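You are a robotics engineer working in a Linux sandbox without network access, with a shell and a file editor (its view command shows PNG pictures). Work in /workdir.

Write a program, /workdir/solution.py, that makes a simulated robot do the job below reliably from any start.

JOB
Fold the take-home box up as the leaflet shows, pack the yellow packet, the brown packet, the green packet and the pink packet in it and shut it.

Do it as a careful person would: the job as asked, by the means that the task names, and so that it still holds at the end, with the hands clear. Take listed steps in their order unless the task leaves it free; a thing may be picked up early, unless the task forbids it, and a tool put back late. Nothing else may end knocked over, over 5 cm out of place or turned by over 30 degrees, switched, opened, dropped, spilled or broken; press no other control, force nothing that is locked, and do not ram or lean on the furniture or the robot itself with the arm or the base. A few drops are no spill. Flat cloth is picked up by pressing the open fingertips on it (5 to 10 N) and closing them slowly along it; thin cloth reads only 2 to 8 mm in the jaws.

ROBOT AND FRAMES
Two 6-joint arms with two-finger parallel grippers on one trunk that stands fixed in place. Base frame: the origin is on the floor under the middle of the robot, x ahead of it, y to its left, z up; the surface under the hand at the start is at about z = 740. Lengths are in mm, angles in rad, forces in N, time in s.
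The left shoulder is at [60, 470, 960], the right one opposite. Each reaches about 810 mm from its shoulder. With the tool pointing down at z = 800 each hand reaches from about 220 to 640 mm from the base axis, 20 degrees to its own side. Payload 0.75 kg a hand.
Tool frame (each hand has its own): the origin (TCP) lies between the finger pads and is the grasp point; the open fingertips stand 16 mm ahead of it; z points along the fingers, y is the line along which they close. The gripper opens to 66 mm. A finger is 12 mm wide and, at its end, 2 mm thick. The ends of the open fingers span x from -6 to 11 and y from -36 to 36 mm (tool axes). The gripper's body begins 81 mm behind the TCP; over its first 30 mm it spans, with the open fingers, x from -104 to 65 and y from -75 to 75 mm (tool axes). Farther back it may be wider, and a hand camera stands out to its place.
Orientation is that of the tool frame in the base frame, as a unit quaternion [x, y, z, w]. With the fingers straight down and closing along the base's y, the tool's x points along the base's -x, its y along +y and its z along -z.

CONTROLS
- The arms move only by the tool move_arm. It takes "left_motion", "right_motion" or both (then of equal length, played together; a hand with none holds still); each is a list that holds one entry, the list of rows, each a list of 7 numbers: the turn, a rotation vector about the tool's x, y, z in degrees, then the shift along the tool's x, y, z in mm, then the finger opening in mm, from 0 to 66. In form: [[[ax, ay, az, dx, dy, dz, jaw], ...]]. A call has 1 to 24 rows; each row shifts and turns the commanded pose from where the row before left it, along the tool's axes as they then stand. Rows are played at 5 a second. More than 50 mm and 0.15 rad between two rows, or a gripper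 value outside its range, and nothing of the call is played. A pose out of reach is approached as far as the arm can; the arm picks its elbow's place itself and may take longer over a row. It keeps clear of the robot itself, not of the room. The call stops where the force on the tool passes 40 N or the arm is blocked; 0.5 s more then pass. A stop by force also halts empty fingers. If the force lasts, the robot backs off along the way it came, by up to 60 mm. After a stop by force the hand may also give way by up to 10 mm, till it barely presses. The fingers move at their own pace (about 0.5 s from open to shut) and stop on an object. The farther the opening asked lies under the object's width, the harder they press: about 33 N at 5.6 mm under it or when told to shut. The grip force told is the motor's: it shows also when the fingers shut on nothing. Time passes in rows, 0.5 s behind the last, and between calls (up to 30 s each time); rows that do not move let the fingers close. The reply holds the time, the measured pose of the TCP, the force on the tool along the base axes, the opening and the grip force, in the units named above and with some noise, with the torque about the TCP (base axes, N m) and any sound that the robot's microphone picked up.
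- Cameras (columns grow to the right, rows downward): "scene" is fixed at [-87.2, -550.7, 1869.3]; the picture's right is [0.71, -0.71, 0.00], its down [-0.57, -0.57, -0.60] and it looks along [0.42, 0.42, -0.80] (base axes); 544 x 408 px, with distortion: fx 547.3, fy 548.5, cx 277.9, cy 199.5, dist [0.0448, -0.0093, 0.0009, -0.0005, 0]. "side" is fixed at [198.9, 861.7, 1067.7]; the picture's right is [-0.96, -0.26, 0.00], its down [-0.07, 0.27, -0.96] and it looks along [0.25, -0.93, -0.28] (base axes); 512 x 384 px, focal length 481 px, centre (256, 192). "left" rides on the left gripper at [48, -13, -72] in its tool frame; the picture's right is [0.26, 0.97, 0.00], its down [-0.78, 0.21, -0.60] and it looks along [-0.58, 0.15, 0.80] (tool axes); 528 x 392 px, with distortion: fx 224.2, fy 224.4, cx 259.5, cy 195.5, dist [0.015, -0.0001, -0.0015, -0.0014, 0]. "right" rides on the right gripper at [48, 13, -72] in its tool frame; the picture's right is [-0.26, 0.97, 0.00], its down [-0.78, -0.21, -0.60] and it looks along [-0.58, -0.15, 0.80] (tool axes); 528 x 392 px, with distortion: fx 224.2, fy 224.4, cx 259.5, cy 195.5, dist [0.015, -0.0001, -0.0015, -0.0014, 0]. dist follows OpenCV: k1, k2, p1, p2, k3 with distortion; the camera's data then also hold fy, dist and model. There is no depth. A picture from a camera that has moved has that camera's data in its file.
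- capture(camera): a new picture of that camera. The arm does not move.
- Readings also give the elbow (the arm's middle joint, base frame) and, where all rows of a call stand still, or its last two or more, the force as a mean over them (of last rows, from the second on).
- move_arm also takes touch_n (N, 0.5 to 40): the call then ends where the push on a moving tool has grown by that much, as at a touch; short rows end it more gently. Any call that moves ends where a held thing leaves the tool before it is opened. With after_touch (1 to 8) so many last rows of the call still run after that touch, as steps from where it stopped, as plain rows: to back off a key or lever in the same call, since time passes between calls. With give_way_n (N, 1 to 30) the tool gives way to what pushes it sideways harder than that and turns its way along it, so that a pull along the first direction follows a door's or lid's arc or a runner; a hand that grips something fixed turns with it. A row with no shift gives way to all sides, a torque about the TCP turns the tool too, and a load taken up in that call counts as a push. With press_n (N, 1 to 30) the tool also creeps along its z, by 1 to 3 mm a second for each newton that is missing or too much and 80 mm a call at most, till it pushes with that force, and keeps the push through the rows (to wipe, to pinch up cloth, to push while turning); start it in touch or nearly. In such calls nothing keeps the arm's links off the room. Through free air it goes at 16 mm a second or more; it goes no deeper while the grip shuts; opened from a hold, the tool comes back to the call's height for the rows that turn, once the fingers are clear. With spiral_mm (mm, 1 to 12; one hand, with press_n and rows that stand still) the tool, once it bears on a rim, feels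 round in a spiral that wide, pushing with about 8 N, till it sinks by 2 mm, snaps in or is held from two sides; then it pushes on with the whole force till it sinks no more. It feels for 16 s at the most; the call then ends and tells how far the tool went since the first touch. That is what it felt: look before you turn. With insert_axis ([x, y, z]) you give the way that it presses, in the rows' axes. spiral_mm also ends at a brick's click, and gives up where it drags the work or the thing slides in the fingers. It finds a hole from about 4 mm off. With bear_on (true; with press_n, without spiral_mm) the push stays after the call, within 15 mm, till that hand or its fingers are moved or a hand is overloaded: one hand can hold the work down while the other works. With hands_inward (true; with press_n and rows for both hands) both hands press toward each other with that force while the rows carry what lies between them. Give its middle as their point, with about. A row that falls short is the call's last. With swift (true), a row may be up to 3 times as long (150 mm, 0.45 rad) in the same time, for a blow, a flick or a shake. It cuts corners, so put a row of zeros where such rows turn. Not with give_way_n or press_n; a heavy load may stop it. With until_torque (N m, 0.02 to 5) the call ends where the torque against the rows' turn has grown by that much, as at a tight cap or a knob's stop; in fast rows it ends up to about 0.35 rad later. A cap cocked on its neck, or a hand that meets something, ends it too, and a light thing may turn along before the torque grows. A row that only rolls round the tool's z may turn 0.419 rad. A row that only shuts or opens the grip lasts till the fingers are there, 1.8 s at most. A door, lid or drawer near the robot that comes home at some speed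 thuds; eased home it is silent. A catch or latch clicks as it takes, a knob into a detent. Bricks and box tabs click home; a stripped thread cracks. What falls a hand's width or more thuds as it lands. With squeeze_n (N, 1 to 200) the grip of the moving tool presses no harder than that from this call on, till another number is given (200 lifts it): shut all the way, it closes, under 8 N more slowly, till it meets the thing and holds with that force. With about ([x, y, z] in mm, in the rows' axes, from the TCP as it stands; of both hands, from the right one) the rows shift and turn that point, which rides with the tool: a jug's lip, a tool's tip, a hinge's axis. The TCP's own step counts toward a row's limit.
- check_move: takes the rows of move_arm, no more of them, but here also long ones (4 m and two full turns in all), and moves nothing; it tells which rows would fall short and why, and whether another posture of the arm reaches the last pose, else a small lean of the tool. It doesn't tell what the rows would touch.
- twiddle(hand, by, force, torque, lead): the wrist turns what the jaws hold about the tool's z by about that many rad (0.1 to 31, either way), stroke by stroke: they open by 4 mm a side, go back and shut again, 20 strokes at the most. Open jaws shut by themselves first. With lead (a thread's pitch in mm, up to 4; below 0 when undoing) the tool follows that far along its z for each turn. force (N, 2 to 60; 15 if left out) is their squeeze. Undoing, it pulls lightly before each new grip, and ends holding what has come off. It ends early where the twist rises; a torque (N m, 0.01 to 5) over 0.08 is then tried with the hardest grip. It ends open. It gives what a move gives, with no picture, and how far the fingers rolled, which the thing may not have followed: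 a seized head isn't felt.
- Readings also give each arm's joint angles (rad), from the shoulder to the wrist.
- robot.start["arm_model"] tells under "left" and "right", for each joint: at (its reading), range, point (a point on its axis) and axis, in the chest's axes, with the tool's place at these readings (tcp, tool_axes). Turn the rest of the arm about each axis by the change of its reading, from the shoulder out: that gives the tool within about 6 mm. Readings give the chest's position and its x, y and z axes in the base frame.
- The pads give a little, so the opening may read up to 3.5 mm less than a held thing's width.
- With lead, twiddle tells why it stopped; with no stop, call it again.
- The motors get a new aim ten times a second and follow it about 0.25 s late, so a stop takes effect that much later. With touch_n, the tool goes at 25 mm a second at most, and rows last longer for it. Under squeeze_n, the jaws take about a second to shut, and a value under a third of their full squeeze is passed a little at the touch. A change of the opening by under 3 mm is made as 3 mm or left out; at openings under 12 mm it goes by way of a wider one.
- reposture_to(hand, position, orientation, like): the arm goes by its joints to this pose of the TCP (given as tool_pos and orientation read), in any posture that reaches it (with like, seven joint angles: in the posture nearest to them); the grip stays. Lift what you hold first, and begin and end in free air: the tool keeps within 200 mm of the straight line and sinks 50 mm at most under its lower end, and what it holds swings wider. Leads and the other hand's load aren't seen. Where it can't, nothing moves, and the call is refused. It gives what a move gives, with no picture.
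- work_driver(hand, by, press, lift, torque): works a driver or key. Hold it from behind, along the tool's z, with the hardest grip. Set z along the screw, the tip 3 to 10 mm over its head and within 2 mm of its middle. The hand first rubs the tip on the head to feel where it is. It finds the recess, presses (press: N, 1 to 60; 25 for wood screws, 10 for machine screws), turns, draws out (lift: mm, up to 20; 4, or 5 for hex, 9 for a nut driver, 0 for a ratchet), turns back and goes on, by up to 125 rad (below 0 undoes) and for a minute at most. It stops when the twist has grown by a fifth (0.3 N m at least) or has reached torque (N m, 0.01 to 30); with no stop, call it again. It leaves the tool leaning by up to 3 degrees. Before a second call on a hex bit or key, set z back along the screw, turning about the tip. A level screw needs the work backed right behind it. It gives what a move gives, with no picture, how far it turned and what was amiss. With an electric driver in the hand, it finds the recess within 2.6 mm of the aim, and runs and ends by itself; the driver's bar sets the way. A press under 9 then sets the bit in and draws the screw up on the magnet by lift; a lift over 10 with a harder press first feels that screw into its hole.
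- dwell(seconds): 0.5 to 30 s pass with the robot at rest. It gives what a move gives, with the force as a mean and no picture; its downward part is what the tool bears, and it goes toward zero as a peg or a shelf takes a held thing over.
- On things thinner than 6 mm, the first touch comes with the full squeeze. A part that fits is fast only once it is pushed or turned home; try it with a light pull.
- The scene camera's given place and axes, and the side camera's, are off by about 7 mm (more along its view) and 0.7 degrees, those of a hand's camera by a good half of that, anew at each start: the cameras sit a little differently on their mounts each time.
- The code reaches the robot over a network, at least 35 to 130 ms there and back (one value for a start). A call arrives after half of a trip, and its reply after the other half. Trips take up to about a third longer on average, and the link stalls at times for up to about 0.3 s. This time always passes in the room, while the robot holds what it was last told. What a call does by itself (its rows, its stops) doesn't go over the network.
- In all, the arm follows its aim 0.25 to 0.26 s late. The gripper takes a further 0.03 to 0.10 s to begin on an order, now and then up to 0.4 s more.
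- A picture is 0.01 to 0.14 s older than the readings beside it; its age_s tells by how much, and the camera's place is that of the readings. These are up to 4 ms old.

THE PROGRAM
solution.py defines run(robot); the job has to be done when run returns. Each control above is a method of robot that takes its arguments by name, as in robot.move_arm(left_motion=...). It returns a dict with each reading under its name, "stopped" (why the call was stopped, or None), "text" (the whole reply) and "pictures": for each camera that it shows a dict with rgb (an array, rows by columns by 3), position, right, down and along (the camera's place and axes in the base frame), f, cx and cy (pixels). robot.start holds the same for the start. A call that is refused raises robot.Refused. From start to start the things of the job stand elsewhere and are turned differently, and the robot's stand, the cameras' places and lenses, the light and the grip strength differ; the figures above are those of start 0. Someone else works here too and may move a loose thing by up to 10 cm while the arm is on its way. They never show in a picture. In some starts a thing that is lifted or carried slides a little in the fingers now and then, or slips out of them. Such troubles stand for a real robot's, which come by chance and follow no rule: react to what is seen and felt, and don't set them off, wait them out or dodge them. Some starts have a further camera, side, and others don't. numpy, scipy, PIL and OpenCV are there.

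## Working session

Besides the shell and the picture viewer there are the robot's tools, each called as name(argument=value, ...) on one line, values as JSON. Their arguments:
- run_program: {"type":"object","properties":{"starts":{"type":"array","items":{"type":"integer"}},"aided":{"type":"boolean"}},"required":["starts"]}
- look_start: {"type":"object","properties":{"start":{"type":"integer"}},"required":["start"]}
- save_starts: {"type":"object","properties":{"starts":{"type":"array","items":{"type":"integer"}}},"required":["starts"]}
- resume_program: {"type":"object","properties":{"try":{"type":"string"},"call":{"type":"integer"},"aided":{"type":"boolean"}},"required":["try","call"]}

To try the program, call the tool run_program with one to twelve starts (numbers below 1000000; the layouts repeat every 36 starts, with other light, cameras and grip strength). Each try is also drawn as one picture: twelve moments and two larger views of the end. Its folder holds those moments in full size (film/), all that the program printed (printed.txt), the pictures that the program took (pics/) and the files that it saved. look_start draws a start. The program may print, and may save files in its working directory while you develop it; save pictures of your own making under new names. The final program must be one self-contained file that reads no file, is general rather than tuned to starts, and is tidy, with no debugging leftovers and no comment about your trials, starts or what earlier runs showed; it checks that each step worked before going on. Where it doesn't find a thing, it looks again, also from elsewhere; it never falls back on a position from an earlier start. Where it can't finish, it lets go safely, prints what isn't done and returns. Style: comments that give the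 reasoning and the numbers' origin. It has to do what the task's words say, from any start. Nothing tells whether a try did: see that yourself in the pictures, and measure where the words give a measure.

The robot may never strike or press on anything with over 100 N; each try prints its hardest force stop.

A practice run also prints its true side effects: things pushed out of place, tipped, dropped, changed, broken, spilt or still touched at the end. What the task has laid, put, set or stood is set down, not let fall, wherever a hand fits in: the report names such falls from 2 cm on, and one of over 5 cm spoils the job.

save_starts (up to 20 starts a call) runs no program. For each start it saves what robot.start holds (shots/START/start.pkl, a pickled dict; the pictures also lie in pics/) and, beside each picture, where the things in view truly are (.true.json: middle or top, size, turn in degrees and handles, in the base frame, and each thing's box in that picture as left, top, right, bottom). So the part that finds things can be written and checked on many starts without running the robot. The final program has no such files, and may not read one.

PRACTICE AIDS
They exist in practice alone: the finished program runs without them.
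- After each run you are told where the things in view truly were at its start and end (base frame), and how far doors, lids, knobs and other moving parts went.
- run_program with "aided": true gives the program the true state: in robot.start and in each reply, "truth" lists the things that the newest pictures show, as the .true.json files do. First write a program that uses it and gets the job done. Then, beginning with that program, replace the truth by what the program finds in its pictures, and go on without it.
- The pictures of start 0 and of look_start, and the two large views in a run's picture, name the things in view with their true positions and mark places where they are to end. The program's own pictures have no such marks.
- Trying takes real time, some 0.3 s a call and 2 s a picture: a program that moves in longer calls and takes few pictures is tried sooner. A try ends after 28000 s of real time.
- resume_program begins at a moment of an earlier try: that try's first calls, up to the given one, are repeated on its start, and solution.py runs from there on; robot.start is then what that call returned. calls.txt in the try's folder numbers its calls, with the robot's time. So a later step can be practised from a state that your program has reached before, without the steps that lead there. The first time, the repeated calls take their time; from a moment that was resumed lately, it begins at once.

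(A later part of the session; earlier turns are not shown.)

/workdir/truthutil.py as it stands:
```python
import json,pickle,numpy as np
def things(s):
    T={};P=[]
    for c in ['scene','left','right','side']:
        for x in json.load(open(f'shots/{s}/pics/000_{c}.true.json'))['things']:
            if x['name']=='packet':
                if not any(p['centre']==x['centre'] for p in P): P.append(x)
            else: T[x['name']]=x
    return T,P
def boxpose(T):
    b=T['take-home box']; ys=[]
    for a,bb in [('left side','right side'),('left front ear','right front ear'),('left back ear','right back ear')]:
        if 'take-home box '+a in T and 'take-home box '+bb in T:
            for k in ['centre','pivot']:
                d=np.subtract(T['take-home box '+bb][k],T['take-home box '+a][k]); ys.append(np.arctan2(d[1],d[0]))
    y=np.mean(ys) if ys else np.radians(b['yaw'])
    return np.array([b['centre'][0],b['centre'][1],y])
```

```bash
cd /workdir && cat src/3_arm.py; sed -n 1,110p src/9a_table.py
```

```text
# ------------------------------------------------------------------------------------ the arms
# The robot's readings are some mm and degrees off, and its joints are soft and stick. So each
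# arm has a model that is calibrated from pictures, and its commands are led on by what the
# joints will lag. A wanted push is made by commanding as far beyond as the joints give under it.

JOINTS = [0, 1, 3, 4, 5, 6]         # the third of the seven readings belongs to no real joint
OPEN = 66.0
TIP = vec(3.5, 0, 16)               # middle of the fingertips in the tool frame, found by touch
TIP_HALF = 5.0                      # half the width of a fingertip
STIFFNESS = vec(145, 300, 296, 54, 90, 10)      # N m / rad, from pressing on the table
# Calibration: offsets of the six joints, shift and turn of the camera on its mount, shift and
# turn of the arm's foot. The spreads follow the errors that the robot's description gives.
ARM_SPREAD = np.repeat([0.02, 0.05, 3.0, 0.007, 2.0, 0.003], 3)

# Where the fingertips are to be, how the tool is turned, the opening and the push on the work.
Aim = namedtuple('Aim', 'tip axes jaw push', defaults=(None, None, NONE))


class Arm:
    def __init__(self, name, start):
        model, chest = start['arm_model'][name], vec(*start['chest position'])
        self.name = name
        self.zero = np.array(model['at'])[JOINTS]
        self.axis = np.array([unit(model['axis'][j]) for j in JOINTS])
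        self.pivot = np.array(model['point'])[JOINTS] + chest
        self.limits = np.array(model['range'])[JOINTS] + [0.03, -0.03]
        self.limits[2, 0] = 0.45    # a straighter elbow gains no reach, and may bend the wrong way
        self.home = model['tcp'] + chest, squared(model['tool_axes'])
        self.calibration = np.zeros(18)
        self.lag = np.zeros(6)      # learnt on top of the friction model
        self.jaw = OPEN
        self.holding = False        # keeps the senses, so that friction doesn't eat the push
        self.adrift = False         # the robot has cut the command short, by an unknown amount
        self.read(start)
        self.halt()

    def read(self, reply):
        def get(key):
            return reply[f'{self.name}_{key}']
        self.joints = np.array(get('joint angles'))[JOINTS]
        self.told = vec(*get('tool_pos')), Rotation.from_quat(get('orientation')).as_matrix()
        self.width = get('grip_width')
        self.adrift |= f'{self.name} hand out of reach' in reply.get('text', '')

    def halt(self):
        """At the start and after a stop, the robot's command is where the arm stands."""
        self.command, self.adrift = self.told, False
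        self.lifting = False        # takes the shoulder's friction as spent downwards
        if not self.holding or norm(self.pose()[0] - self.aim.tip) > 10:
            self.wanted = self.joints
            self.aim = Aim(*self.pose(), self.jaw)
            self.sense = np.zeros(6)        # the way in which each joint last moved
            self.holding = False

    def chain(self, joints):
        """The TCP and tool axes as the robot reckons them, with the joints' axes and pivots."""
        turned, shift, axes, pivots = np.eye(3), NONE, [], []
        for axis, pivot, angle in zip(self.axis, self.pivot, joints - self.zero):
            axes.append(turned @ axis)
            pivots.append(turned @ pivot + shift)
            turned = turned @ rot(axis * angle)
            shift = pivots[-1] - turned @ pivot
        return turned @ self.home[0] + shift, turned @ self.home[1], np.array(axes), np.array(pivots)

    def pose(self, joints=None, calibration=None):
        """Where the fingertips truly are and how the tool is turned."""
        c = self.calibration if calibration is None else calibration
        tcp, axes = self.chain((self.joints if joints is None else joints) + c[:6])[:2]
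        foot = rot(c[15:])
        return foot @ (tcp + axes @ TIP - self.pivot[0]) + self.pivot[0] + c[12:15], foot @ axes

    def solve(self, aim, joints):
        """The joint angles for an aim, near the given ones, and by how many mm they miss it."""
        c = self.calibration
        foot = rot(c[15:])
        axes = foot.T @ aim.axes
        tcp = foot.T @ (aim.tip - self.pivot[0] - c[12:15]) + self.pivot[0] - axes @ TIP
        for _ in range(30):
            here, turned, spin, pivots = self.chain(joints + c[:6])
            error = np.r_[tcp - here, 200 * logrot(axes @ turned.T)]    # 200 mm: the hand's length
            if norm(error) < 0.03:
                break
            slope = np.vstack([np.cross(spin, here - pivots).T, 200 * spin.T])
            damping = np.eye(6) * (4 + 0.05 * error @ error)
            step = np.linalg.solve(slope.T @ slope + damping, slope.T @ error)
            # At full stretch the other joints must do without the shoulder or the elbow.
            slope[:, 1] *= joints[1] < self.limits[1, 1] or step[1] < 0
            slope[:, 2] *= joints[2] > self.limits[2, 0] or step[2] > 0
            step = np.linalg.solve(slope.T @ slope + damping, slope.T @ error)
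            joints, before = np.clip(joints + step, *self.limits.T), joints
            if norm(joints - before) < 2e-5:
                break
        return joints, norm(error)

    def posture(self, aim):
        """As solve, but from afar: elbow up, forearm unrolled and wrist bent down."""
        swing = np.radians(heading(aim.tip - self.pivot[0]) - heading(self.home[0] - self.pivot[0]))
        seed = vec(self.zero[0] + self.axis[0, 2] * swing, 0.7, 1.3, 0, 0.9, 0)
        axes = self.chain(seed)[1]
        seed[5] = np.radians(heading(axes.T @ aim.axes[:, 0])) * np.sign(self.axis[5] @ self.home[1][:, 2])
        return self.solve(aim, np.clip(seed, *self.limits.T))

    def line(self, start, end, step):
        """Aims along the straight way, at most `step` mm and 0.11 rad apart."""
        spin = logrot(start.axes.T @ end.axes)
        count = int(max(norm(end.tip - start.tip) / step, norm(spin) / 0.11)) + 1
        return [Aim(start.tip + (end.tip - start.tip) * t, start.axes @ rot(spin * t),
                    start.jaw + (end.jaw - start.jaw) * t, start.push + (end.push - start.push) * t)
                for t in np.arange(1, count + 1) / count]

    def swing(self, end):
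        """Aims along the straight way, with the tool turned as the joints take it most simply."""
        start, first, last = self.aim, self.wanted, self.posture(end)[0]
        turned = [self.chain(first + (last - first) * t)[1] for t in np.linspace(0, 1, 9)]
        spin = 8 * max(norm(logrot(a.T @ b)) for a, b in zip(turned, turned[1:]))
        count = int(max(norm(end.tip - start.tip) / 44, spin / 0.135, max(abs(last - first)) / 0.16)) + 1
        # Stopped short, a stretched arm rings for a second, by degrees that no reading shows.
        way = np.cumsum(np.convolve(np.ones(count), [1, 2, 2, 1]))
        return [Aim(start.tip + (end.tip - start.tip) * t, self.pose(first + (last - first) * t)[1],
                    start.jaw + (end.jaw - start.jaw) * t) for t in way[:-1] / way[-1]] + [end]

    def friction(self, joints):
        """The middle and half the width of the band in which each joint sticks (rad), measured by
        moving it to and fro. The shoulder's band grows with the weight that it holds out."""
        tcp, _, _, pivots = self.chain(joints)
        out = [norm((point - pivots[0])[:2]) / 1000 for point in (pivots[2], pivots[4], tcp)]
        load = 0.8 * out[0] + out[1] + 0.4 * out[2]
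        return (vec(0, 14.7 - 27.5 * load, -4, 0, 3.4, 0) / 1000 + self.lag,
                vec(2.9, 7.8 + 14.5 * load, 6.4, 4.7, 3.5, 3.5) / 1000)

    def give(self, joints, push):
        tcp, axes, spin, pivots = self.chain(joints)
        return np.cross(spin, tcp + axes @ TIP - pivots) @ push / 1000 / STIFFNESS

    def rows(self, path):
        """For each aim of the path, the rows of move_arm that lead to it."""
        rows, joints = [], self.joints
        last = joints + self.give(joints, self.aim.push)
        for aim in path:
            joints = self.solve(aim, joints)[0]
            loaded = joints + self.give(joints, aim.push)
            if not self.holding:
                change = loaded - last
                self.sense = np.where(abs(change) > 1e-5, np.clip(change / 0.001, -1, 1), self.sense)
            if self.lifting:
                self.sense[1] = 1
            middle, half = self.friction(loaded)
            (tcp, axes), last = self.command, loaded
            self.command = self.chain(loaded + middle + half * self.sense)[:2]
            shift, spin = self.command[0] - tcp, logrot(axes.T @ self.command[1])
            count = int(max(norm(shift) / 49, norm(spin) / 0.147)) + 1      # a row's limits
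            rows.append([[*np.degrees(spin / count), *(shift / count @ axes @ rot(spin * k / count)),
                          np.clip(aim.jaw, 0, OPEN)] for k in range(count)])
            self.aim, self.jaw, self.wanted = aim, aim.jaw, joints
        return rows

    def learn(self):
        """After a move in free air, what the joints still lack is lag that the model missed;
        unless the command was cut short, which then shows by where they are."""
        if self.adrift:
            middle, half = self.friction(self.joints)
            self.command, self.adrift = self.chain(self.joints + middle + half * self.sense)[:2], False
        else:
            self.lag += 0.8 * np.clip(self.wanted - self.joints, -0.02, 0.02) * (abs(self.sense) > 0.99)


def leaning(lean, towards):
    """Tool axes: fingers down, the hand leant over to a heading, camera on top, jaws level."""
    return turn(UP, towards) @ turn(V, lean) @ np.diag([-1.0, 1, -1])


def across(lean, outward=10):
    """Tool axes: jaws closing along v and the fingers pointing that far to +v and to +u."""
    return turn(U, lean) @ turn(V, -outward) @ np.diag([-1.0, 1, -1])


def finger(axes, side, jaw, corner=False):
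    """From the middle of the fingertips to the one on the given side, or to its lower corner."""
    low = -TIP_HALF * np.sign(axes[2, 0]) * (corner and abs(axes[2, 0]) > 0.03)
    return axes @ vec(low, np.sign(axes[:, 1] @ side) * jaw / 2, 0)


# --------------------------------------------------------------------------- getting ready

# Where the middle of the box's base is to lie. For the near side it is farther off, or the left
# hand would meet the robot's body. Both wrists reach all four ears only at the second place. For
# the lid the box is pulled to the right, so that the right hand can hold the lid down.
SIDE_PLACE, TRAY_PLACE, LID_PLACE = vec(402, 0, 0), vec(378, 0, 0), vec(388, -74, 0)
FETCH_BEYOND = 100.0                # at a greater y the blank is too far off for the right hand
HUB = vec(490, -230)                # open table between the packets, the leaflet and the box
ABOVE_LID = 200.0                   # fingertips this high clear the open lid's wings with a packet
PRISED_AT = {'near side': vec(-135, 10, 0), 'near wing': vec(-121, 217, 0)}     # on their edges


class Bench(Rig):
    """The rig with what it knows of the table, and the handling of the packets."""

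    def __init__(self, robot):
        super().__init__(robot)
        self.table = self.leaflet = None
        self.packets = {}           # the poses of those that lie on the table
        self.packed = []            # the colours of those in the box
        self.picker = self.right    # the left arm only fetches what lies beyond the right one
        self.carrying = None        # the colour of the packet in the hand,
        self.grasp = self.taken = None          # how it is held, and the aim at which it was taken

    def stand_by(self, *arms):
        """Take hands up and aside, from where their cameras still watch the work."""
        aims = {self.left: viewing(leaning(35, 100), 380, 190, 380),
                self.right: viewing(leaning(30, -95), 420, -190, 330)}
        for arm in arms:
            self.rise(arm, 110)
        away = {arm: aims[arm] for arm in arms if norm(ROOM.world(aims[arm].tip) - arm.aim.tip) > 15}
        if away:
            self.fly(away, ROOM)

    def hover(self, arm, lean, v, distance):
        """Take a hand to where its camera sees a point of the box's middle line."""
        aim = viewing(leaning(lean, 90 if arm is self.left else -90), 0, v, distance)
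        self.rise(arm, min(aim.tip[2], 75))
        if norm(self.box.world(aim.tip) - arm.aim.tip) > 8 or arm.jaw < OPEN:
            self.fly({arm: aim})

    def watch(self, arm, lean, v, distance, name=None):
        """Look at the box; from other places too, as long as the named crease stays in doubt."""
        for less, farther, higher in ((0, 0, 0), (15, 25, 50), (0, -35, 25)):
            self.hover(arm, lean - less, v + (farther if arm is self.left else -farther), distance + higher)
            self.look()
            if name not in self.doubts:
                return

    def find_blank(self):
        """Search the table for the flat blank, from one place after another."""
        for y in (200, 50, 350, -80):
            self.fly({self.left: viewing(across(0, 0), 420, y, 400),
                      self.right: viewing(leaning(20, -90), 470, -300, 370)}, ROOM)
            views = self.capture('scene', 'left', 'right')
            for view in views[:2]:
                box = Box(430, y - 70, 0)
                search_place(box, view, 198, 48)
                self.cameras.places = [box.pose.copy()]
                if self.cameras.add(box, copy.copy(view), 2):
                    self.cameras.sightings.clear()
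                    self.box = box
                    return views
        raise GiveUp("the flat box wasn't found")

    def calibrate(self, pairs, slack, views=()):
        """Sight the blank from pairs of aims (left, right), and solve for the calibration."""
        views = list(views)
        for left, right in pairs:
            aims = {arm: aim for arm, aim in ((self.left, left), (self.right, right)) if aim}
            self.fly(aims, ROOM)
            views += self.capture(*(arm.name for arm in aims))
        views += self.capture('scene')
        fitted = [view.camera for view in views if self.cameras.add(self.box, view, slack)]
        for arm in (self.left, self.right):
            if fitted.count(arm.name) < 2:
                raise Trouble(f"the {arm.name} hand's camera didn't see the flat box well")
            if arm.name not in self.cameras.corners:
                self.cameras.find_fingertips([view for view in views if view.camera == arm.name])
        self.box.pose = self.cameras.solve()
        for view in views:
            self.cameras.locate(view)
        return views

    def survey(self):
        """Find the blank, calibrate on it, and find the table's edges, the leaflet and the packets."""
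        views = self.find_blank()
        x, y = min(self.box.pose[0], 450), self.box.pose[1]
        views = self.calibrate(
            [(viewing(leaning(30, 100), x, y + 90, 310), viewing(across(0, 5), 430, min(y - 200, -150), 360)),
             (viewing(across(-15, 12), x, y + 140, 290), viewing(leaning(35, -100), x, y - 70, 310)),
             (viewing(leaning(10, 70), x, y + 200, 300), viewing(across(18, 12), x, y - 80, 290))], 11, views)
        self.table = find_table(views, self.box)
        self.leaflet = find_leaflet(views, self.box)
        self.spot_packets(views)

    def spot_packets(self, views, least=20):
        """Note the packets that are seen anew, or clearly seen to lie at least so far off."""
        for colour in COLOURS:
            if colour not in self.packed and colour != self.carrying:
                known = self.packets.get(colour)
                pose, share = find_packet(colour, views, known)
                if share > 0.4 if known is None else share > 0.6 and apart(pose, known) > least:
                    self.packets[colour] = pose

    def look(self):
        super().look()
        self.spot_packets(self.views)
```

```bash
cd /workdir; ls; ls dev; cat b.sh; cat dev/hook.py
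```

```text
__pycache__
b.sh
chk.py
dev
drag.pkl
e.py
e1.py
ed.py
good_075.py
good_084.py
lg.py
lib.py
mont.py
pics
runs
shots
sm.sh
solution.py
src
src_083
start0
t1.py
t10.py
t11.py
t12.py
t13.py
t14.py
t15.py
t16.py
t17.py
t18.py
t19.py
t2.py
t20.py
t21.py
t22.py
t23.py
t24.py
t25.py
t26.py
t27.py
t28.py
t29.py
t3.py
t30.py
t31.py
t32.py
t33.py
t34.py
t4.py
t5.py
t6.py
t7.py
t8.py
t9.py
truthutil.py
v
arm.py
b2.py
base.py
e1.py
e10.py
e11.py
e12.py
e13.py
e14.py
e15.py
e16.py
e17.py
e18.py
e19.py
e2.py
e3.py
e4.py
e5.py
e6.py
e7.py
e8.py
e9.py
geo.py
hook.py
kin.py
mkcal.py
p1.py
play.py
plib.py
pre1.py
pre2.py
pre3.py
ring.py
vis0.py
#!/bin/bash
# dev build: sh b.sh "OVERRIDE=True,STOP='pack'"     clean build: sh b.sh clean
cd /workdir
if [ "$1" = clean ]; then cat src/*.py > solution.py; else { cat src/*.py; echo; echo "CFGTEXT = '''CFG.update(dict($1))''' "; cat dev/hook.py; } > solution.py; fi
python3 -m py_compile solution.py && echo built


# ================================================================== DEV HOOK (never shipped)
import pickle, glob, time, os, traceback
from scipy.spatial import cKDTree
np.set_printoptions(suppress=True, linewidth=220, precision=1)
exec(open('/workdir/dev/geo.py').read())
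CFG = dict(OVERRIDE=False, STOP=None, RUN=None, MOVES=True)
exec(CFGTEXT)
TRUE = {'left side':'near side','right side':'far side','left front ear':'near front ear','right front ear':'far front ear','left back ear':'near back ear','right back ear':'far back ear','front wall':'front wall','wall top':'wall top','inner wall':'inner wall','back wall':'back wall','lid':'lid','left lid wing':'near wing','right lid wing':'far wing','lid flap':'flap'}
def short(n): return ''.join(w[0] for w in n.split()) + ('g' if 'wing' in n else 'l' if n == 'flap' else '')
_LOG = open('log.txt', 'w')
def log(*a): print(*a, file=_LOG, flush=True)
def fmt(v, d=0): return '[' + ' '.join(f'{x:.{d}f}' for x in np.ravel(v)) + ']'
class Spy:
    def __init__(s, robot):
        s.r = robot; s.n = 0; s.start = robot.start; s.Refused = robot.Refused; s.t = robot.start.get('clock', 0)
        s.parts = {}; s.fresh = {}; s.packets = []; s.job = None; s.last = None; s.tbox = None
    def take(s, r):
        s.t = r.get('clock', s.t); s.last = r
        for x in r.get('truth') or []:
            n = x['name'].replace('take-home box', '').strip()
            if n in TRUE: s.parts[TRUE[n]] = x; s.fresh[TRUE[n]] = s.n
            if n == '': s.tbox = x
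            if n == 'packet':
                s.packets = [p for p in s.packets if p[0] >= s.n - 3 and norm(np.subtract(p[1]['centre'], x['centre'])) > 6] + [(s.n, x)]
        m = [l[:200] for l in r.get('text', '').split('\n') if any(w in l for w in ('sound', 'click', 'thud', 'heard', 'reach', 'stopped in')) and not l.startswith('clock')]
        if m or r.get('stopped'): log('     !!', s.n, r.get('stopped'), m[:2])
        return r
    def truebox(s, age=3):
        if not s.tbox: return None
        P = {k: v for k, v in s.parts.items() if s.fresh[k] >= s.n - age}
        ys = [heading(np.subtract(P['far ' + k]['pivot'], P['near ' + k]['pivot'])) for k in ('side', 'wing') if 'far ' + k in P and 'near ' + k in P]
        b = Box(*s.tbox['centre'][:2], np.mean(ys) if ys else s.tbox['yaw'])
        for k, v in s.parts.items(): b[k] = v['now']
        if 'lid' in P and 'back wall' not in P:
            x = b.local(np.array(P['lid']['pivot'])); b['back wall'] = heading([x[1] - 86.5, x[2] - 1.5]); P['back wall'] = 0
        b.fresh = list(P); b.tilt = s.tbox['tilt']
        return b
    def line(s, age=0):
        b = s.truebox(age)
        if b is None: return ''
        return 'T%s%s ' % (fmt(b.pose), '/%d' % b.tilt if b.tilt else '') + ' '.join(f'{short(k)}={b[k]:.0f}' for k in NAMES if k in b.fresh and abs(b[k]) >= 1)
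    def __getattr__(s, name):
        f = getattr(s.r, name)
        def call(**kw):
            s.n += 1
            r = s.take(f(**kw))
            if name == 'capture': r['pictures'][kw['camera']]['call'] = s.n
            return r
        return call
def held(job):
    P = [p[1] for p in SPY.packets if p[0] == SPY.n]
    if not getattr(job, 'carrying', None) or not P: return ''
    tip, axes = getattr(job, "picker", job.right).pose(); t = min(P, key=lambda p: norm(p['centre'] - tip))
    h = Place(0, 0, heading(axes[:, 1]) - 90).axes
    return 'P%s/%d/%d' % (fmt(h.T @ (t['centre'] - tip)), t['tilt'], wrap(t['yaw'] - heading(axes[:, 1]) - 90, 180))
_note = Rig.note
def note(self, reply):
    _note(self, reply)
    if CFG['MOVES'] and self.box is not None:
        import sys
        f = sys._getframe(1); names = []
        while f and len(names) < 1:
            if f.f_code.co_name not in ('play', 'go', 'fly', 'wait', 'rise', 'note', 'play_', 'send', 'grip', 'slide', 'lead', '<lambda>'): names.append(f'{f.f_code.co_name}:{f.f_lineno}')
            f = f.f_back
        s = self.robot
        log(f'   {s.n:3d} {s.t:4.0f} {names[0]:20s}', *[f"{a.name[0].upper()}{fmt(self.tip(a))}d{fmt(self.box.axes.T @ (a.pose()[0] - a.aim.tip))}F{fmt(self.box.axes.T @ reply[a.name + '_force'])}w{a.width:.0f}" for a in (self.left, self.right) if self.tip(a)[2] < 200], s.line(), held(self))
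Rig.note = note
FREE = []
_learn = Arm.learn
def learn(self):
    FREE.append(dict(n=SPY.n, t=SPY.t, arm=self.name, wanted=self.wanted.copy(), joints=self.joints.copy(), sense=self.sense.copy(), lag=self.lag.copy(), friction=self.friction(self.wanted), command=self.command, tip=self.aim.tip, push=self.aim.push, err=self.pose()[0] - self.aim.tip))
    pickle.dump(FREE, open('free.pkl', 'wb'))
    _learn(self)
Arm.learn = learn
_play = Rig.play
def play_(self, paths, **kw):
    g = (99,)
    for i in range(max(len(p) for p in paths.values())):
        H = [handpts(a, *(paths[a][min(i, len(paths[a]) - 1)][:3] if a in paths else (*a.pose(), a.width))) for a in (self.left, self.right)] if i % 2 == 0 else None
        if H and np.linalg.norm(H[0]['rail'][0] - H[1]['rail'][0]) < 300: g = min(g, gap(*H) + (i,))
    if g[0] < 10: log('     GAP', self.robot.n + 1, g)
    for a, p in paths.items():
        miss = a.solve(p[-1], a.posture(p[-1])[0])[1]
        if miss > 2: log('     MISS', self.robot.n + 1, a.name, round(miss), fmt(p[-1].tip))
    return _play(self, paths, **kw)
Rig.play = play_
_cview = Cameras.view
def cview(self, camera, picture):
    v = _cview(self, camera, picture); v.call = picture.get('call', 0); return v
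Cameras.view = cview
def vrec(v): return dict(camera=v.camera, call=v.call, position=v.position, axes=v.axes, white=v.white, told=v.told)
_look = Rig.look
def look_(self, *a, **kw):
    s = self.robot; prior, doubts = copy.deepcopy(self.box), dict(self.doubts); t0 = time.process_time(); err = None
    try: out = _look(self, *a, **kw)
    except Trouble as e: err = e
    b = s.truebox()
    msg = ' '.join(f'{short(k)}={self.box[k]:.0f}' + (('' if abs(self.box[k] - b[k]) < 2.5 else f'({b[k]:.0f})' + ('*' if abs(self.box[k] - b[k]) > 7 else '')) if b and k in b.fresh else '?' * bool(b)) for k in NAMES if abs(self.box[k]) >= 1 or b and abs(b[k]) >= 2)
    log(f'  LOOK {s.n} q={getattr(self, "quality", 0):.2f} cpu{time.process_time() - t0:.1f}', fmt(self.box.pose, 1), 'err' + fmt(self.box.pose - b.pose, 1) if b else '', msg, err or '')
    pickle.dump(dict(prior=(prior.pose, prior.angles), doubts=doubts, views=[vrec(v) for v in self.views], got=(self.box.pose, self.box.angles), truth=b and (b.pose, b.angles, b.fresh),
                     hands=[(a.pose(), a.width) for a in (self.left, self.right)], packed=list(getattr(self, 'packed', [])), packets=dict(getattr(self, 'packets', {}))), open(f'look_{s.n:03d}.pkl', 'wb'))
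    if CFG['OVERRIDE'] and b:
        if err or norm((self.box.pose - b.pose)[:2]) > 12: self.box.pose = b.pose
        for k in b.fresh: self.box[k] = b[k] if abs(b[k]) > 1 else 0
        self.doubts = {}
    elif err: raise err
    else: return out
Rig.look = look_
def plain(x):
    if isinstance(x, (Arm, Cameras, Box, View)): return {'__c': type(x).__name__, **{k: plain(v) for k, v in x.__dict__.items() if k not in ('tone', 'clear', 'arms')}}
    if isinstance(x, tuple) and hasattr(x, '_fields'): return {'__t': type(x).__name__, 'v': [plain(v) for v in x]}
    if type(x) in (list, tuple): return type(x)(plain(v) for v in x)
    if type(x) is dict: return {k: plain(v) for k, v in x.items()}
    return x
def unplain(x):
    if type(x) is dict and '__c' in x:
        o = object.__new__(globals()[x['__c']]); o.__dict__.update({k: unplain(v) for k, v in x.items() if k != '__c'}); return o
    if type(x) is dict and '__t' in x: return globals()[x['__t']](*[unplain(v) for v in x['v']])
    if type(x) in (list, tuple): return type(x)(unplain(v) for v in x)
    if type(x) is dict: return {k: unplain(v) for k, v in x.items()}
    return x
def save(job):
    s = job.robot
    pickle.dump(dict(job=plain({k: v for k, v in job.__dict__.items() if k not in ('robot', 'views')}), spy={k: v for k, v in s.__dict__.items() if k not in ('r', 'start', 'Refused', 'job', 'last')}, start0=s.start0), open(f'job_{s.n:03d}.pkl', 'wb'))
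_next = Job.next_step
def next_(self):
    step = _next(self); s = self.robot
    log(f'STEP call {s.n} t{s.t:.0f}', step and step[0], '|', s.line(3))
    s.steps.append(step and step[0])
    save(self)
    if step and CFG['STOP'] and any(w in step[0] for w in CFG['STOP'].split('|')) and len(s.steps) > s.first: raise SystemExit
    if step and 'look into' not in step[0] and sum(x == step[0] for x in s.steps[s.first - 1:]) > CFG.get('MAX', 5): print('too many'); raise SystemExit
    return step
Job.next_step = next_
_survey = Bench.survey
def survey_(self):
    _survey(self); s = self.robot; b = s.truebox(9)
    log('  SURVEY', fmt(self.box.pose, 1), b and fmt(self.box.pose - b.pose, 1), 'table', fmt(self.table), 'leaflet', fmt(self.leaflet), {k: fmt(v) for k, v in self.packets.items()}, 'sightings', len(self.cameras.sightings))
Bench.survey = survey_
_fp = find_packet
def find_packet(colour, views, *a, **kw):
    r = _fp(colour, views, *a, **kw); P = [p[1] for p in SPY.packets]
    t = min(P, key=lambda p: norm(np.subtract(p['centre'][:2], r[0][:2]))) if P else None
    pickle.dump(dict(views=[vrec(v) for v in views], a=plain(a), kw=plain(kw), got=r, truth=t), open(f'pk_{SPY.n:03d}_{colour}.pkl', 'wb'))
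    log('  PACKET', SPY.n, colour, fmt(r[0]), '%.2f' % r[1], t and 'err%s z%.0f tilt%d' % (fmt([*(r[0][:2] - t['centre'][:2]), wrap(r[0][2] - t['yaw'], 180)]), t['centre'][2] - TABLE, t['tilt']))
    return r
_sd = Bench.let_go
def sd(self):
    log('  SLIP', SPY.n, *[fmt(x, 2) for x in getattr(self, 'slip', ())], self.grasp); _sd(self)
Bench.let_go = sd
_print = print
def print(*a, **kw):
    if 'file' not in kw: _print('>>', *a, file=_LOG, flush=True)
    _print(*a, **kw)
_Job, _run = Job, run
def run(robot):
    global SPY, Job
    SPY = s = Spy(robot); s.steps = []; s.first = 1
    if CFG['RUN']:
        files = sorted(glob.glob(f"/workdir/runs/{CFG['RUN']}/job_{CFG['CALL']:03d}.pkl"))
        d = pickle.load(open(files[0], 'rb')); s.__dict__.update(d['spy']); s.start = d['start0']; s.first = len(s.steps); s.steps.pop()
        job = _Job(s); job.__dict__.update(unplain(d['job'])); job.cameras.arms = {'left': job.left, 'right': job.right}
        job.tries.clear(); job.picker = getattr(job, job.picker.name)
        Job = lambda robot: job
        if CFG.get('PRE'): globals()['job'] = job
    else: s.start0 = {k: v for k, v in robot.start.items() if k not in ('pictures', 'truth')}
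    try:
        if CFG.get('PRE'): exec(open('/workdir/dev/' + CFG['PRE'] + '.py').read(), globals())
        _run(s)
    except SystemExit: print('STOPPED by hook')
    except Exception: print(traceback.format_exc())
    print(f'calls {s.n} t{s.t:.0f} steps {len(s.steps)} last: {s.steps[-1]} |', s.line(10**6))
```

```bash
cd /workdir && ls v | head -80; ls runs | tail -20; cat lib.py | head -60; python3 lg.py 083_start134 | grep STEP
```

```text
cal.pkl
fits.pkl
layouts.pkl
left.png
m.png
m0.png
m1.png
m2.png
rect.pkl
right.png
scene.png
side.png
views.pkl
081_start127
081_start128
081_start129
081_start130
081_start131
082_start120
083_start132
083_start133
083_start134
083_start135
083_start136
083_start137
083_start138
083_start139
083_start140
083_start141
083_start142
083_start143
084_start1008
084_start1197
import glob,pickle,json,time,sys,os
os.environ['OPENBLAS_NUM_THREADS']='1'
for _f in sorted(glob.glob('/workdir/src/*.py')): exec(compile(open(_f).read(),_f,'exec'))
from truthutil import things,boxpose
np.set_printoptions(suppress=True,precision=2,linewidth=200)
def shot(s): return pickle.load(open(f'/workdir/shots/{s}/start.pkl','rb'))
def rgbof(view):
    L=(view.tone+view.white)@np.linalg.inv(np.float32([[1,-0.5,1/3],[0,1,1/3],[-1,-0.5,1/3]]))
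    return np.clip(np.exp(L)-6,0,255).astype(np.uint8)
def draw(box,view,z=2,crop=None,label=''):
    im=rgbof(view); im[...,2]=np.where(view.clear<.5,np.maximum(im[...,2],110),im[...,2]); im=cv2.resize(im,None,fx=z,fy=z,interpolation=cv2.INTER_CUBIC)
    if box is not None:
        e=visible_edges(box,view); o,b=edge_offsets(view,e,1.0)
        for p,k in zip(e.pixels,b): cv2.circle(im,tuple(((p+.5)*z).round().astype(int).tolist()),1,(0,255,0) if k>.5 else (255,255,0) if k>.2 else (255,0,0),-1)
    if crop:
        c=np.clip(((view.pixels(box.world(vec(0,60,0))))*z).astype(int)-np.array(crop)//2,0,np.array(im.shape[1::-1])-crop); im=im[c[1]:c[1]+crop[1],c[0]:c[0]+crop[0]]
    im=np.ascontiguousarray(im if view.camera=='scene' else im[::-1,::-1]); cv2.putText(im,label,(3,14),0,.5,(255,0,0),2); return im
def show(ims,cols,f='/workdir/v/m.png'):
    h=max(i.shape[0] for i in ims); w=max(i.shape[1] for i in ims); W=np.zeros((h*((len(ims)+cols-1)//cols),w*cols,3),np.uint8)
    for k,i in enumerate(ims): W[h*(k//cols):][:i.shape[0],w*(k%cols):][:,:i.shape[1]]=i
    cv2.imwrite(f,W[...,::-1])
from PIL import Image
def short(n): return ''.join(w[0] for w in n.split()) + ('g' if 'wing' in n else 'l' if n == 'flap' else '')
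def mkbox(pose,angles): b=Box(*pose); b.angles=np.array(angles,float); return b
import functools
@functools.cache
def picmap(run):
    calls=[int(l.split()[0]) for l in open(f'/workdir/runs/{run}/calls.txt') if l.split()[-1]=='capture']
    pics=sorted((f[:-4] for f in glob.glob(f'/workdir/runs/{run}/pics/*.png') if '/000_' not in f),key=lambda f:int(f.split('/')[-1].split('_')[0]))
    return dict(zip(calls[::-1],pics[::-1]))
def mkview(run,r):
    f=picmap(run)[r['call']]; assert f.endswith(r['camera'])
    p=json.load(open(f+'.json')); p['rgb']=np.array(Image.open(f+'.png').convert('RGB'))
    v=View(r['camera'],p); v.balance(r['white']-v.white); v.position,v.axes,v.told=r['position'],r['axes'],r['told']; return v
def loadlook(run,n):
    d=pickle.load(open(f'/workdir/runs/{run}/look_{n:03d}.pkl','rb'))
    d['V']=[mkview(run,r) for r in d['views']]; d['P']=mkbox(*d['prior']); d['G']=mkbox(*d['got'])
    if d['truth']: d['T']=mkbox(*d['truth'][:2]); d['T'].fresh=d['truth'][2]
    return d
def cmp(b,T): return ' '.join(f'{short(k)}={b[k]:.0f}'+(('' if abs(b[k]-T[k])<2.5 else f'({T[k]:.0f})'+'*'*int(abs(b[k]-T[k])>7)) if k in T.fresh else '?') for k in NAMES if abs(b[k])>=1 or abs(T[k])>=2)
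def unplain(x):
    if type(x) is dict and '__c' in x:
        o = object.__new__(globals()[x['__c']]); o.__dict__.update({k: unplain(v) for k, v in x.items() if k != '__c'}); return o
    if type(x) is dict and '__t' in x: return globals()[x['__t']](*[unplain(v) for v in x['v']])
    if type(x) in (list, tuple): return type(x)(unplain(v) for v in x)
    if type(x) is dict: return {k: unplain(v) for k, v in x.items()}
    return x
def loadjob(run,n):
    d=pickle.load(open(f'/workdir/runs/{run}/job_{n:03d}.pkl','rb')); job=object.__new__(Job); job.__dict__.update(unplain(d['job'])); job.cameras.arms={'left':job.left,'right':job.right}; return job
STEP call 0 t0 find the things 
STEP call 14 t19 move the green packet aside 
STEP call 30 t55 move the brown packet aside 
STEP call 45 t81 move the yellow packet aside 
STEP call 60 t104 slide the blank into reach 
STEP call 83 t142 calibrate the arms 
STEP call 93 t155 fold the near side up 
STEP call 112 t186 fold the near side up 
STEP call 126 t210 slide the box into reach 
STEP call 148 t243 fold the far side up 
STEP call 167 t272 fold the far side up 
STEP call 181 t296 fold the far back ear in 
STEP call 201 t337 fold the near back ear in 
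STEP call 213 t366 fold the far front ear in 
STEP call 234 t412 fold the near front ear in 
STEP call 246 t441 fold the front wall 
STEP call 266 t472 fold the front wall 
STEP call 273 t488 fold the front wall 
STEP call 301 t533 slide the tray into reach 
STEP call 313 t556 fold the far wing up 
STEP call 332 t586 fold the far wing up 
STEP call 344 t606 fold the near wing up 
STEP call 358 t629 fold the near wing up 
STEP call 371 t650 fold the flap up 
STEP call 384 t674 fold the flap up 
STEP call 398 t700 raise the lid 
STEP call 416 t731 raise the lid 
STEP call 425 t753 look into the tray 
STEP call 430 t762 pack the yellow packet 
STEP call 447 t786 look into the tray 
STEP call 451 t789 pack the brown packet 
STEP call 469 t822 look into the tray 
STEP call 474 t829 pack the green packet 
STEP call 491 t856 look into the tray 
STEP call 496 t862 pack the pink packet 
STEP call 513 t887 look into the tray 
STEP call 517 t889 shut the lid 
STEP call 542 t935 see whether the lid is shut 
STEP call 548 t944 None 
```

```bash
cd /workdir && python3 lg.py 083_start134 298 432 | grep -v PACKET | cut -c1-220
```

```text
298 t529 hover:1388 R[5 -83 77]d[5 -2 2]F[0 0 -3]w0   
299 t533 hover:1390 R[1 -106 114]d[1 -2 0]F[3 3 -1]w66   
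  LOOK 301 q=0.60 [378.7 4.9 1.8] err[0.7 0.9 -0.0] fw=89 wt=95(82)* iw=95
STEP call 301 t533 slide the tray into reach 
302 t539 shift:2010 R[4 -85 71]d[4 -2 1]F[-3 -3 0]w30   
303 t540 shift:2011 R[1 -84 30]d[1 -1 0]F[1 0 2]w30   
304 t542 shift:2012 R[1 -84 29]d[1 -1 -1]F[1 0 9]w9  iw=99 
305 t544 stand_by:1380 L[0 32 105]d[0 0 -5]F[1 0 -4]w0   
306 t546 stand_by:1383    
307 t549 shift:2015 R[0 -82 30]d[0 1 0]F[2 4 -2]w9 T[385 -73 1]/1  
308 t551 shift:2016 R[2 -83 32]d[2 0 2]F[2 3 -2]w26 T[387 -74 1]  
309 t552 hover:1388 R[-1 -82 75]d[-1 1 0]F[0 0 -2]w26   
310 t556 hover:1390 R[0 -72 136]d[0 2 2]F[4 3 -1]w66   
  LOOK 313 q=0.68 [388.0 -73.5 0.7] err[1.0 0.5 0.0] nfe=90 wt=84(81)
STEP call 313 t556 fold the far wing up 
314 t559 raise_flap:1822 L[1 347 134]d[1 -3 3]F[-4 1 1]w64   
315 t562 hold:1124 R[1 204 95]d[0 0 -1]F[-5 -7 0]w0   
316 t564 hold:1125 R[2 205 19]d[2 1 1]F[-4 -5 2]w0   
317 t565 hold:1126 R[-1 201 5]d[-1 -3 -1]F[8 14 20]w0 T[387 -75 1]  
  LOOK 319 q=0.65 [387.6 -74.4 0.8] err[0.6 0.6 0.1] 
320 t567 press:1133    
321 t570 prise:1717 L[100 213 79]d[3 -2 2]F[-5 2 1]w64   
322 t571 prise:1718 L[95 213 18]d[-1 -2 2]F[-2 1 2]w64   
323 t573 prise:1719 L[94 217 7]d[-2 2 0]F[-7 6 16]w64   
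324 t574 prise:1729 L[93 217 6]d[5 2 0]F[14 2 11]w66 R[0 202 5]d[-1 -3 -1]F[1 3 25]w0   
325 t576 prise:1730 L[89 217 7]d[0 2 0]F[20 2 9]w66 R[-1 202 4]d[-2 -3 -2]F[-11 7 25]w0   
326 t580 prise:1735 L[78 217 34]d[-4 2 5]F[20 3 8]w66  fwg=50 
327 t581 prise:1744    
328 t582 prise:1745 L[97 216 43]d[-1 1 -3]F[0 -1 -2]w66 R[-1 202 4]d[-2 -3 -2]F[1 2 23]w0  fwg=24 
329 t584 hover:1388 L[98 216 71]d[0 1 -4]F[-1 0 -3]w66   
330 t586 hover:1390 L[-2 313 111]d[-2 1 -2]F[5 1 -2]w66   
  LOOK 332 q=0.63 [387.4 -75.5 0.8] err[0.4 -0.5 -0.0] fwg=25
STEP call 332 t586 fold the far wing up 
333 t588 press:1133    
334 t590 bend:1771 L[95 235 70]d[1 1 0]F[-5 2 1]w66 T[387 -76 1]  
335 t592 bend:1772 L[93 231 11]d[1 -2 1]F[-2 2 2]w66   
336 t594 bend:1773 L[85 231 9]d[0 -3 0]F[16 -4 4]w66   
337 t598 bend:1777 L[57 235 20]d[-4 -3 0]F[6 -2 4]w17 R[0 202 5]d[-2 -4 -1]F[-2 7 20]w0  fwg=149 
338 t599 bend:1787 L[54 236 16]d[-4 -2 -1]F[4 -3 5]w17  fwg=159 
339 t601 bend:1790   fwg=163 
340 t603 bend:1794 L[90 237 70]d[0 0 0]F[0 0 -3]w16  fwg=92 
341 t604 hover:1388 L[90 238 76]d[0 0 1]F[1 -1 -3]w16 R[0 203 5]d[-1 -3 -1]F[1 2 21]w0   
342 t606 hover:1390 L[1 312 115]d[1 -1 1]F[4 -1 -2]w64   
  LOOK 344 q=0.65 [387.1 -75.6 0.9] err[0.1 0.4 0.1] fwg=89(92)
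STEP call 344 t606 fold the near wing up 
345 t608 press:1133 R[0 203 5]d[-2 -3 -1]F[5 8 24]w0   
346 t611 prise:1717 L[-95 213 77]d[1 -2 1]F[2 0 2]w64   
347 t613 prise:1718 L[-95 215 17]d[1 0 1]F[1 0 1]w64   
348 t614 prise:1719 L[-99 217 6]d[-2 3 0]F[-2 6 17]w64   
349 t616 prise:1729 L[-88 215 7]d[0 0 1]F[-11 6 6]w66   
350 t617 prise:1730 L[-87 215 7]d[1 0 1]F[-23 9 9]w66 R[-1 203 5]d[-3 -4 -1]F[17 7 24]w0   
351 t621 prise:1735 L[-81 215 26]d[1 0 -3]F[-23 1 3]w66 T[386 -76 0] nwg=33 
352 t622 prise:1743 L[-77 216 31]d[3 1 1]F[-24 7 9]w66 R[0 201 4]d[-2 -5 -2]F[15 2 23]w0  nwg=45 
353 t623 prise:1744 L[-56 216 44]d[24 1 13]F[-6 4 6]w65  nwg=86 
354 t625 prise:1745 L[-100 215 45]d[-1 0 -1]F[3 -4 -3]w64 R[0 201 4]d[-2 -5 -2]F[2 4 23]w0 T[386 -77 0] nwg=42 
355 t626 hover:1388 L[-100 215 73]d[-2 0 -2]F[-1 0 -3]w64   
356 t629 hover:1390 L[-1 310 114]d[-1 -3 1]F[0 0 1]w64   
  LOOK 358 q=0.67 [386.7 -76.6 0.4] err[0.7 0.4 0.1] nwg=40
STEP call 358 t629 fold the near wing up 
359 t630 press:1133 L[-4 311 114]d[-1 -3 1]F[0 0 1]w64   
360 t633 bend:1771 L[-88 231 75]d[2 -1 1]F[2 0 2]w64 R[-2 202 4]d[-2 -5 -2]F[-2 -2 22]w0   
361 t635 bend:1772 L[-86 233 14]d[2 1 1]F[-1 1 1]w64   
362 t637 bend:1773 L[-76 232 15]d[5 -1 1]F[-4 2 2]w65 R[-1 202 4]d[-2 -5 -2]F[6 0 23]w0  nwg=47 
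363 t640 bend:1777 L[-61 235 18]d[-1 -2 -1]F[-7 1 4]w16  nwg=143 
364 t641 bend:1787   nwg=153 
365 t642 bend:1787 L[-58 236 14]d[-2 -2 0]F[-4 0 7]w16  nwg=157 
366 t645 bend:1790   nwg=159 
367 t647 bend:1794 L[-92 237 68]d[-2 0 -1]F[2 -2 -3]w16 R[-1 203 5]d[-2 -5 -1]F[0 -1 23]w0  nwg=91 
368 t648 hover:1388 L[-92 236 74]d[-2 -1 -1]F[-1 1 -4]w16   
369 t650 hover:1390 L[0 309 114]d[0 -3 1]F[0 -1 2]w64   
  LOOK 371 q=0.65 [386.7 -76.7 0.4] err[0.7 0.3 0.0] nwg=89
STEP call 371 t650 fold the flap up 
372 t652 press:1133 R[-1 202 4]d[-2 -5 -1]F[1 1 28]w0   
373 t656 prise:1717 L[2 302 78]d[-1 -2 0]F[1 -2 -1]w64   
374 t658 prise:1718 L[3 301 21]d[0 -3 2]F[1 -1 2]w64   
375 t660 prise:1719 L[1 304 8]d[-3 0 0]F[-3 2 14]w64   
376 t661 prise:1729 L[3 295 8]d[0 -1 0]F[-6 11 7]w65   
377 t662 prise:1730 L[3 294 9]d[0 -2 1]F[-8 25 14]w66 R[-1 202 4]d[-1 -5 -2]F[0 -14 24]w0   
378 t666 prise:1735 L[3 284 34]d[0 -4 3]F[-6 22 10]w66  fl=46 
379 t668 prise:1744 L[3 269 44]d[-1 -20 13]F[-2 7 10]w65  fl=78 
380 t669 prise:1745 L[4 305 45]d[1 -1 -3]F[3 -2 -2]w64 R[-2 203 5]d[-2 -5 -1]F[0 -1 27]w0  fl=38 
381 t670 hover:1388 L[4 307 73]d[1 1 -2]F[0 0 -2]w64   
382 t674 hover:1390 L[-1 314 111]d[-1 1 -3]F[3 -1 -1]w64   
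  LOOK 384 q=0.66 [386.6 -75.4 0.2] err[0.6 1.6 -0.1] fl=40(38)
STEP call 384 t674 fold the flap up 
385 t676 press:1133 R[-2 201 5]d[-2 -5 -1]F[0 0 19]w0   
386 t680 bend:1771 L[3 295 76]d[0 -1 -1]F[3 -2 0]w64   
387 t682 bend:1772 L[1 295 16]d[-2 1 -1]F[-1 2 1]w64   
388 t684 bend:1773 L[3 282 18]d[0 -5 1]F[-2 4 2]w64 R[-2 201 5]d[-2 -5 -1]F[0 -6 22]w0  fl=42 
389 t687 bend:1777 L[0 281 29]d[2 -5 0]F[2 3 -2]w22  fl=91 
390 t688 bend:1787   fl=93 
391 t689 bend:1787 L[-1 283 31]d[1 -3 2]F[2 3 -5]w16   
392 t690 bend:1787 L[-1 281 31]d[1 -4 2]F[-2 7 0]w16  fl=96 
393 t692 bend:1790    
394 t694 bend:1794 L[-1 309 65]d[1 -2 0]F[3 -2 -2]w16  fl=55 
395 t695 hover:1388 L[0 310 75]d[2 -1 0]F[0 0 -3]w16   
396 t700 hover:1390 L[2 312 116]d[2 0 2]F[1 -1 2]w66   
  LOOK 398 q=0.67 [386.6 -75.4 0.2] err[0.6 1.6 -0.1] fl=56
STEP call 398 t700 raise the lid 
399 t702 hold:1123 R[2 205 90]d[2 -1 0]F[0 0 -3]w0 T[386 -76 0]  
400 t704 hold:1124 R[-2 5 96]d[-2 1 1]F[4 4 -1]w0   
401 t706 hold:1125 R[1 6 18]d[1 2 0]F[-4 -2 2]w0   
402 t708 hold:1126 R[0 3 5]d[0 -1 -1]F[4 5 12]w0   
403 t710 hover:1390 L[1 295 133]d[1 1 -1]F[1 0 -2]w66   
  LOOK 405 q=0.65 [386.6 -76.1 0.1] err[0.6 -0.1 -0.2] 
406 t715 raise_lid:2080 L[-11 332 70]d[-1 -3 1]F[0 0 2]w46 T[386 -77 0]  
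407 t716 raise_lid:2081 L[-2 301 20]d[-2 -2 1]F[-2 2 2]w46   
408 t718 raise_lid:2082 L[0 303 19]d[0 -1 0]F[0 5 2]w2 R[-1 3 4]d[-1 -2 -2]F[1 2 17]w0  fl=59 
409 t721 raise_lid:2083   bw=51 l=13 fl=34 
410 t723 raise_lid:2084    
411 t724 raise_lid:2085 L[1 264 126]d[1 -2 1]F[2 -4 -1]w2  bw=28 l=3 fl=58 
412 t726 raise_lid:2086 L[3 266 125]d[3 0 0]F[2 -2 -2]w40  bw=18 fl=55 
413 t727 raise_lid:2087 L[-5 268 167]d[3 0 -2]F[0 -1 -2]w40   
414 t731 hover:1390    
  LOOK 416 q=0.67 [387.1 -78.6 0.0] err[1.1 -1.6 -0.3] bw=17 fl=52
STEP call 416 t731 raise the lid 
417 t738 get_behind_lid:2098 R[-1 6 5]d[-1 -2 -1]F[1 2 15]w0   
418 t740 get_behind_lid:2099 L[-1 279 26]d[-1 -3 2]F[-3 1 1]w0   
419 t745 raise_lid:2090 L[0 44 166]d[0 -2 -1]F[-3 5 1]w0 T[386 -78 0] bw=91 l=21 
420 t747 raise_lid:2091    
421 t750 raise_lid:2092 L[1 226 107]d[1 -2 1]F[0 0 2]w0  bw=40 l=7 
422 t751 raise_lid:2093    
423 t753 hover:1390   fbe=86 
  LOOK 425 q=0.67 [386.8 -78.2 0.1] err[0.8 -0.2 -0.2] bw=40 l=8?
STEP call 425 t753 look into the tray 
426 t760 hover:1388 R[0 6 76]d[0 -1 1]F[0 0 -3]w0   
427 t762 hover:1390 R[-1 -41 198]d[-1 -4 0]F[-1 0 -4]w66   
  LOOK 430 q=0.62 [386.6 -77.0 0.3] err[0.6 1.0 -0.1] 
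STEP call 430 t762 pack the yellow packet 
431 t766 travel:1496 R[-87 -147 122]d[0 0 -2]F[2 2 -1]w66   
```

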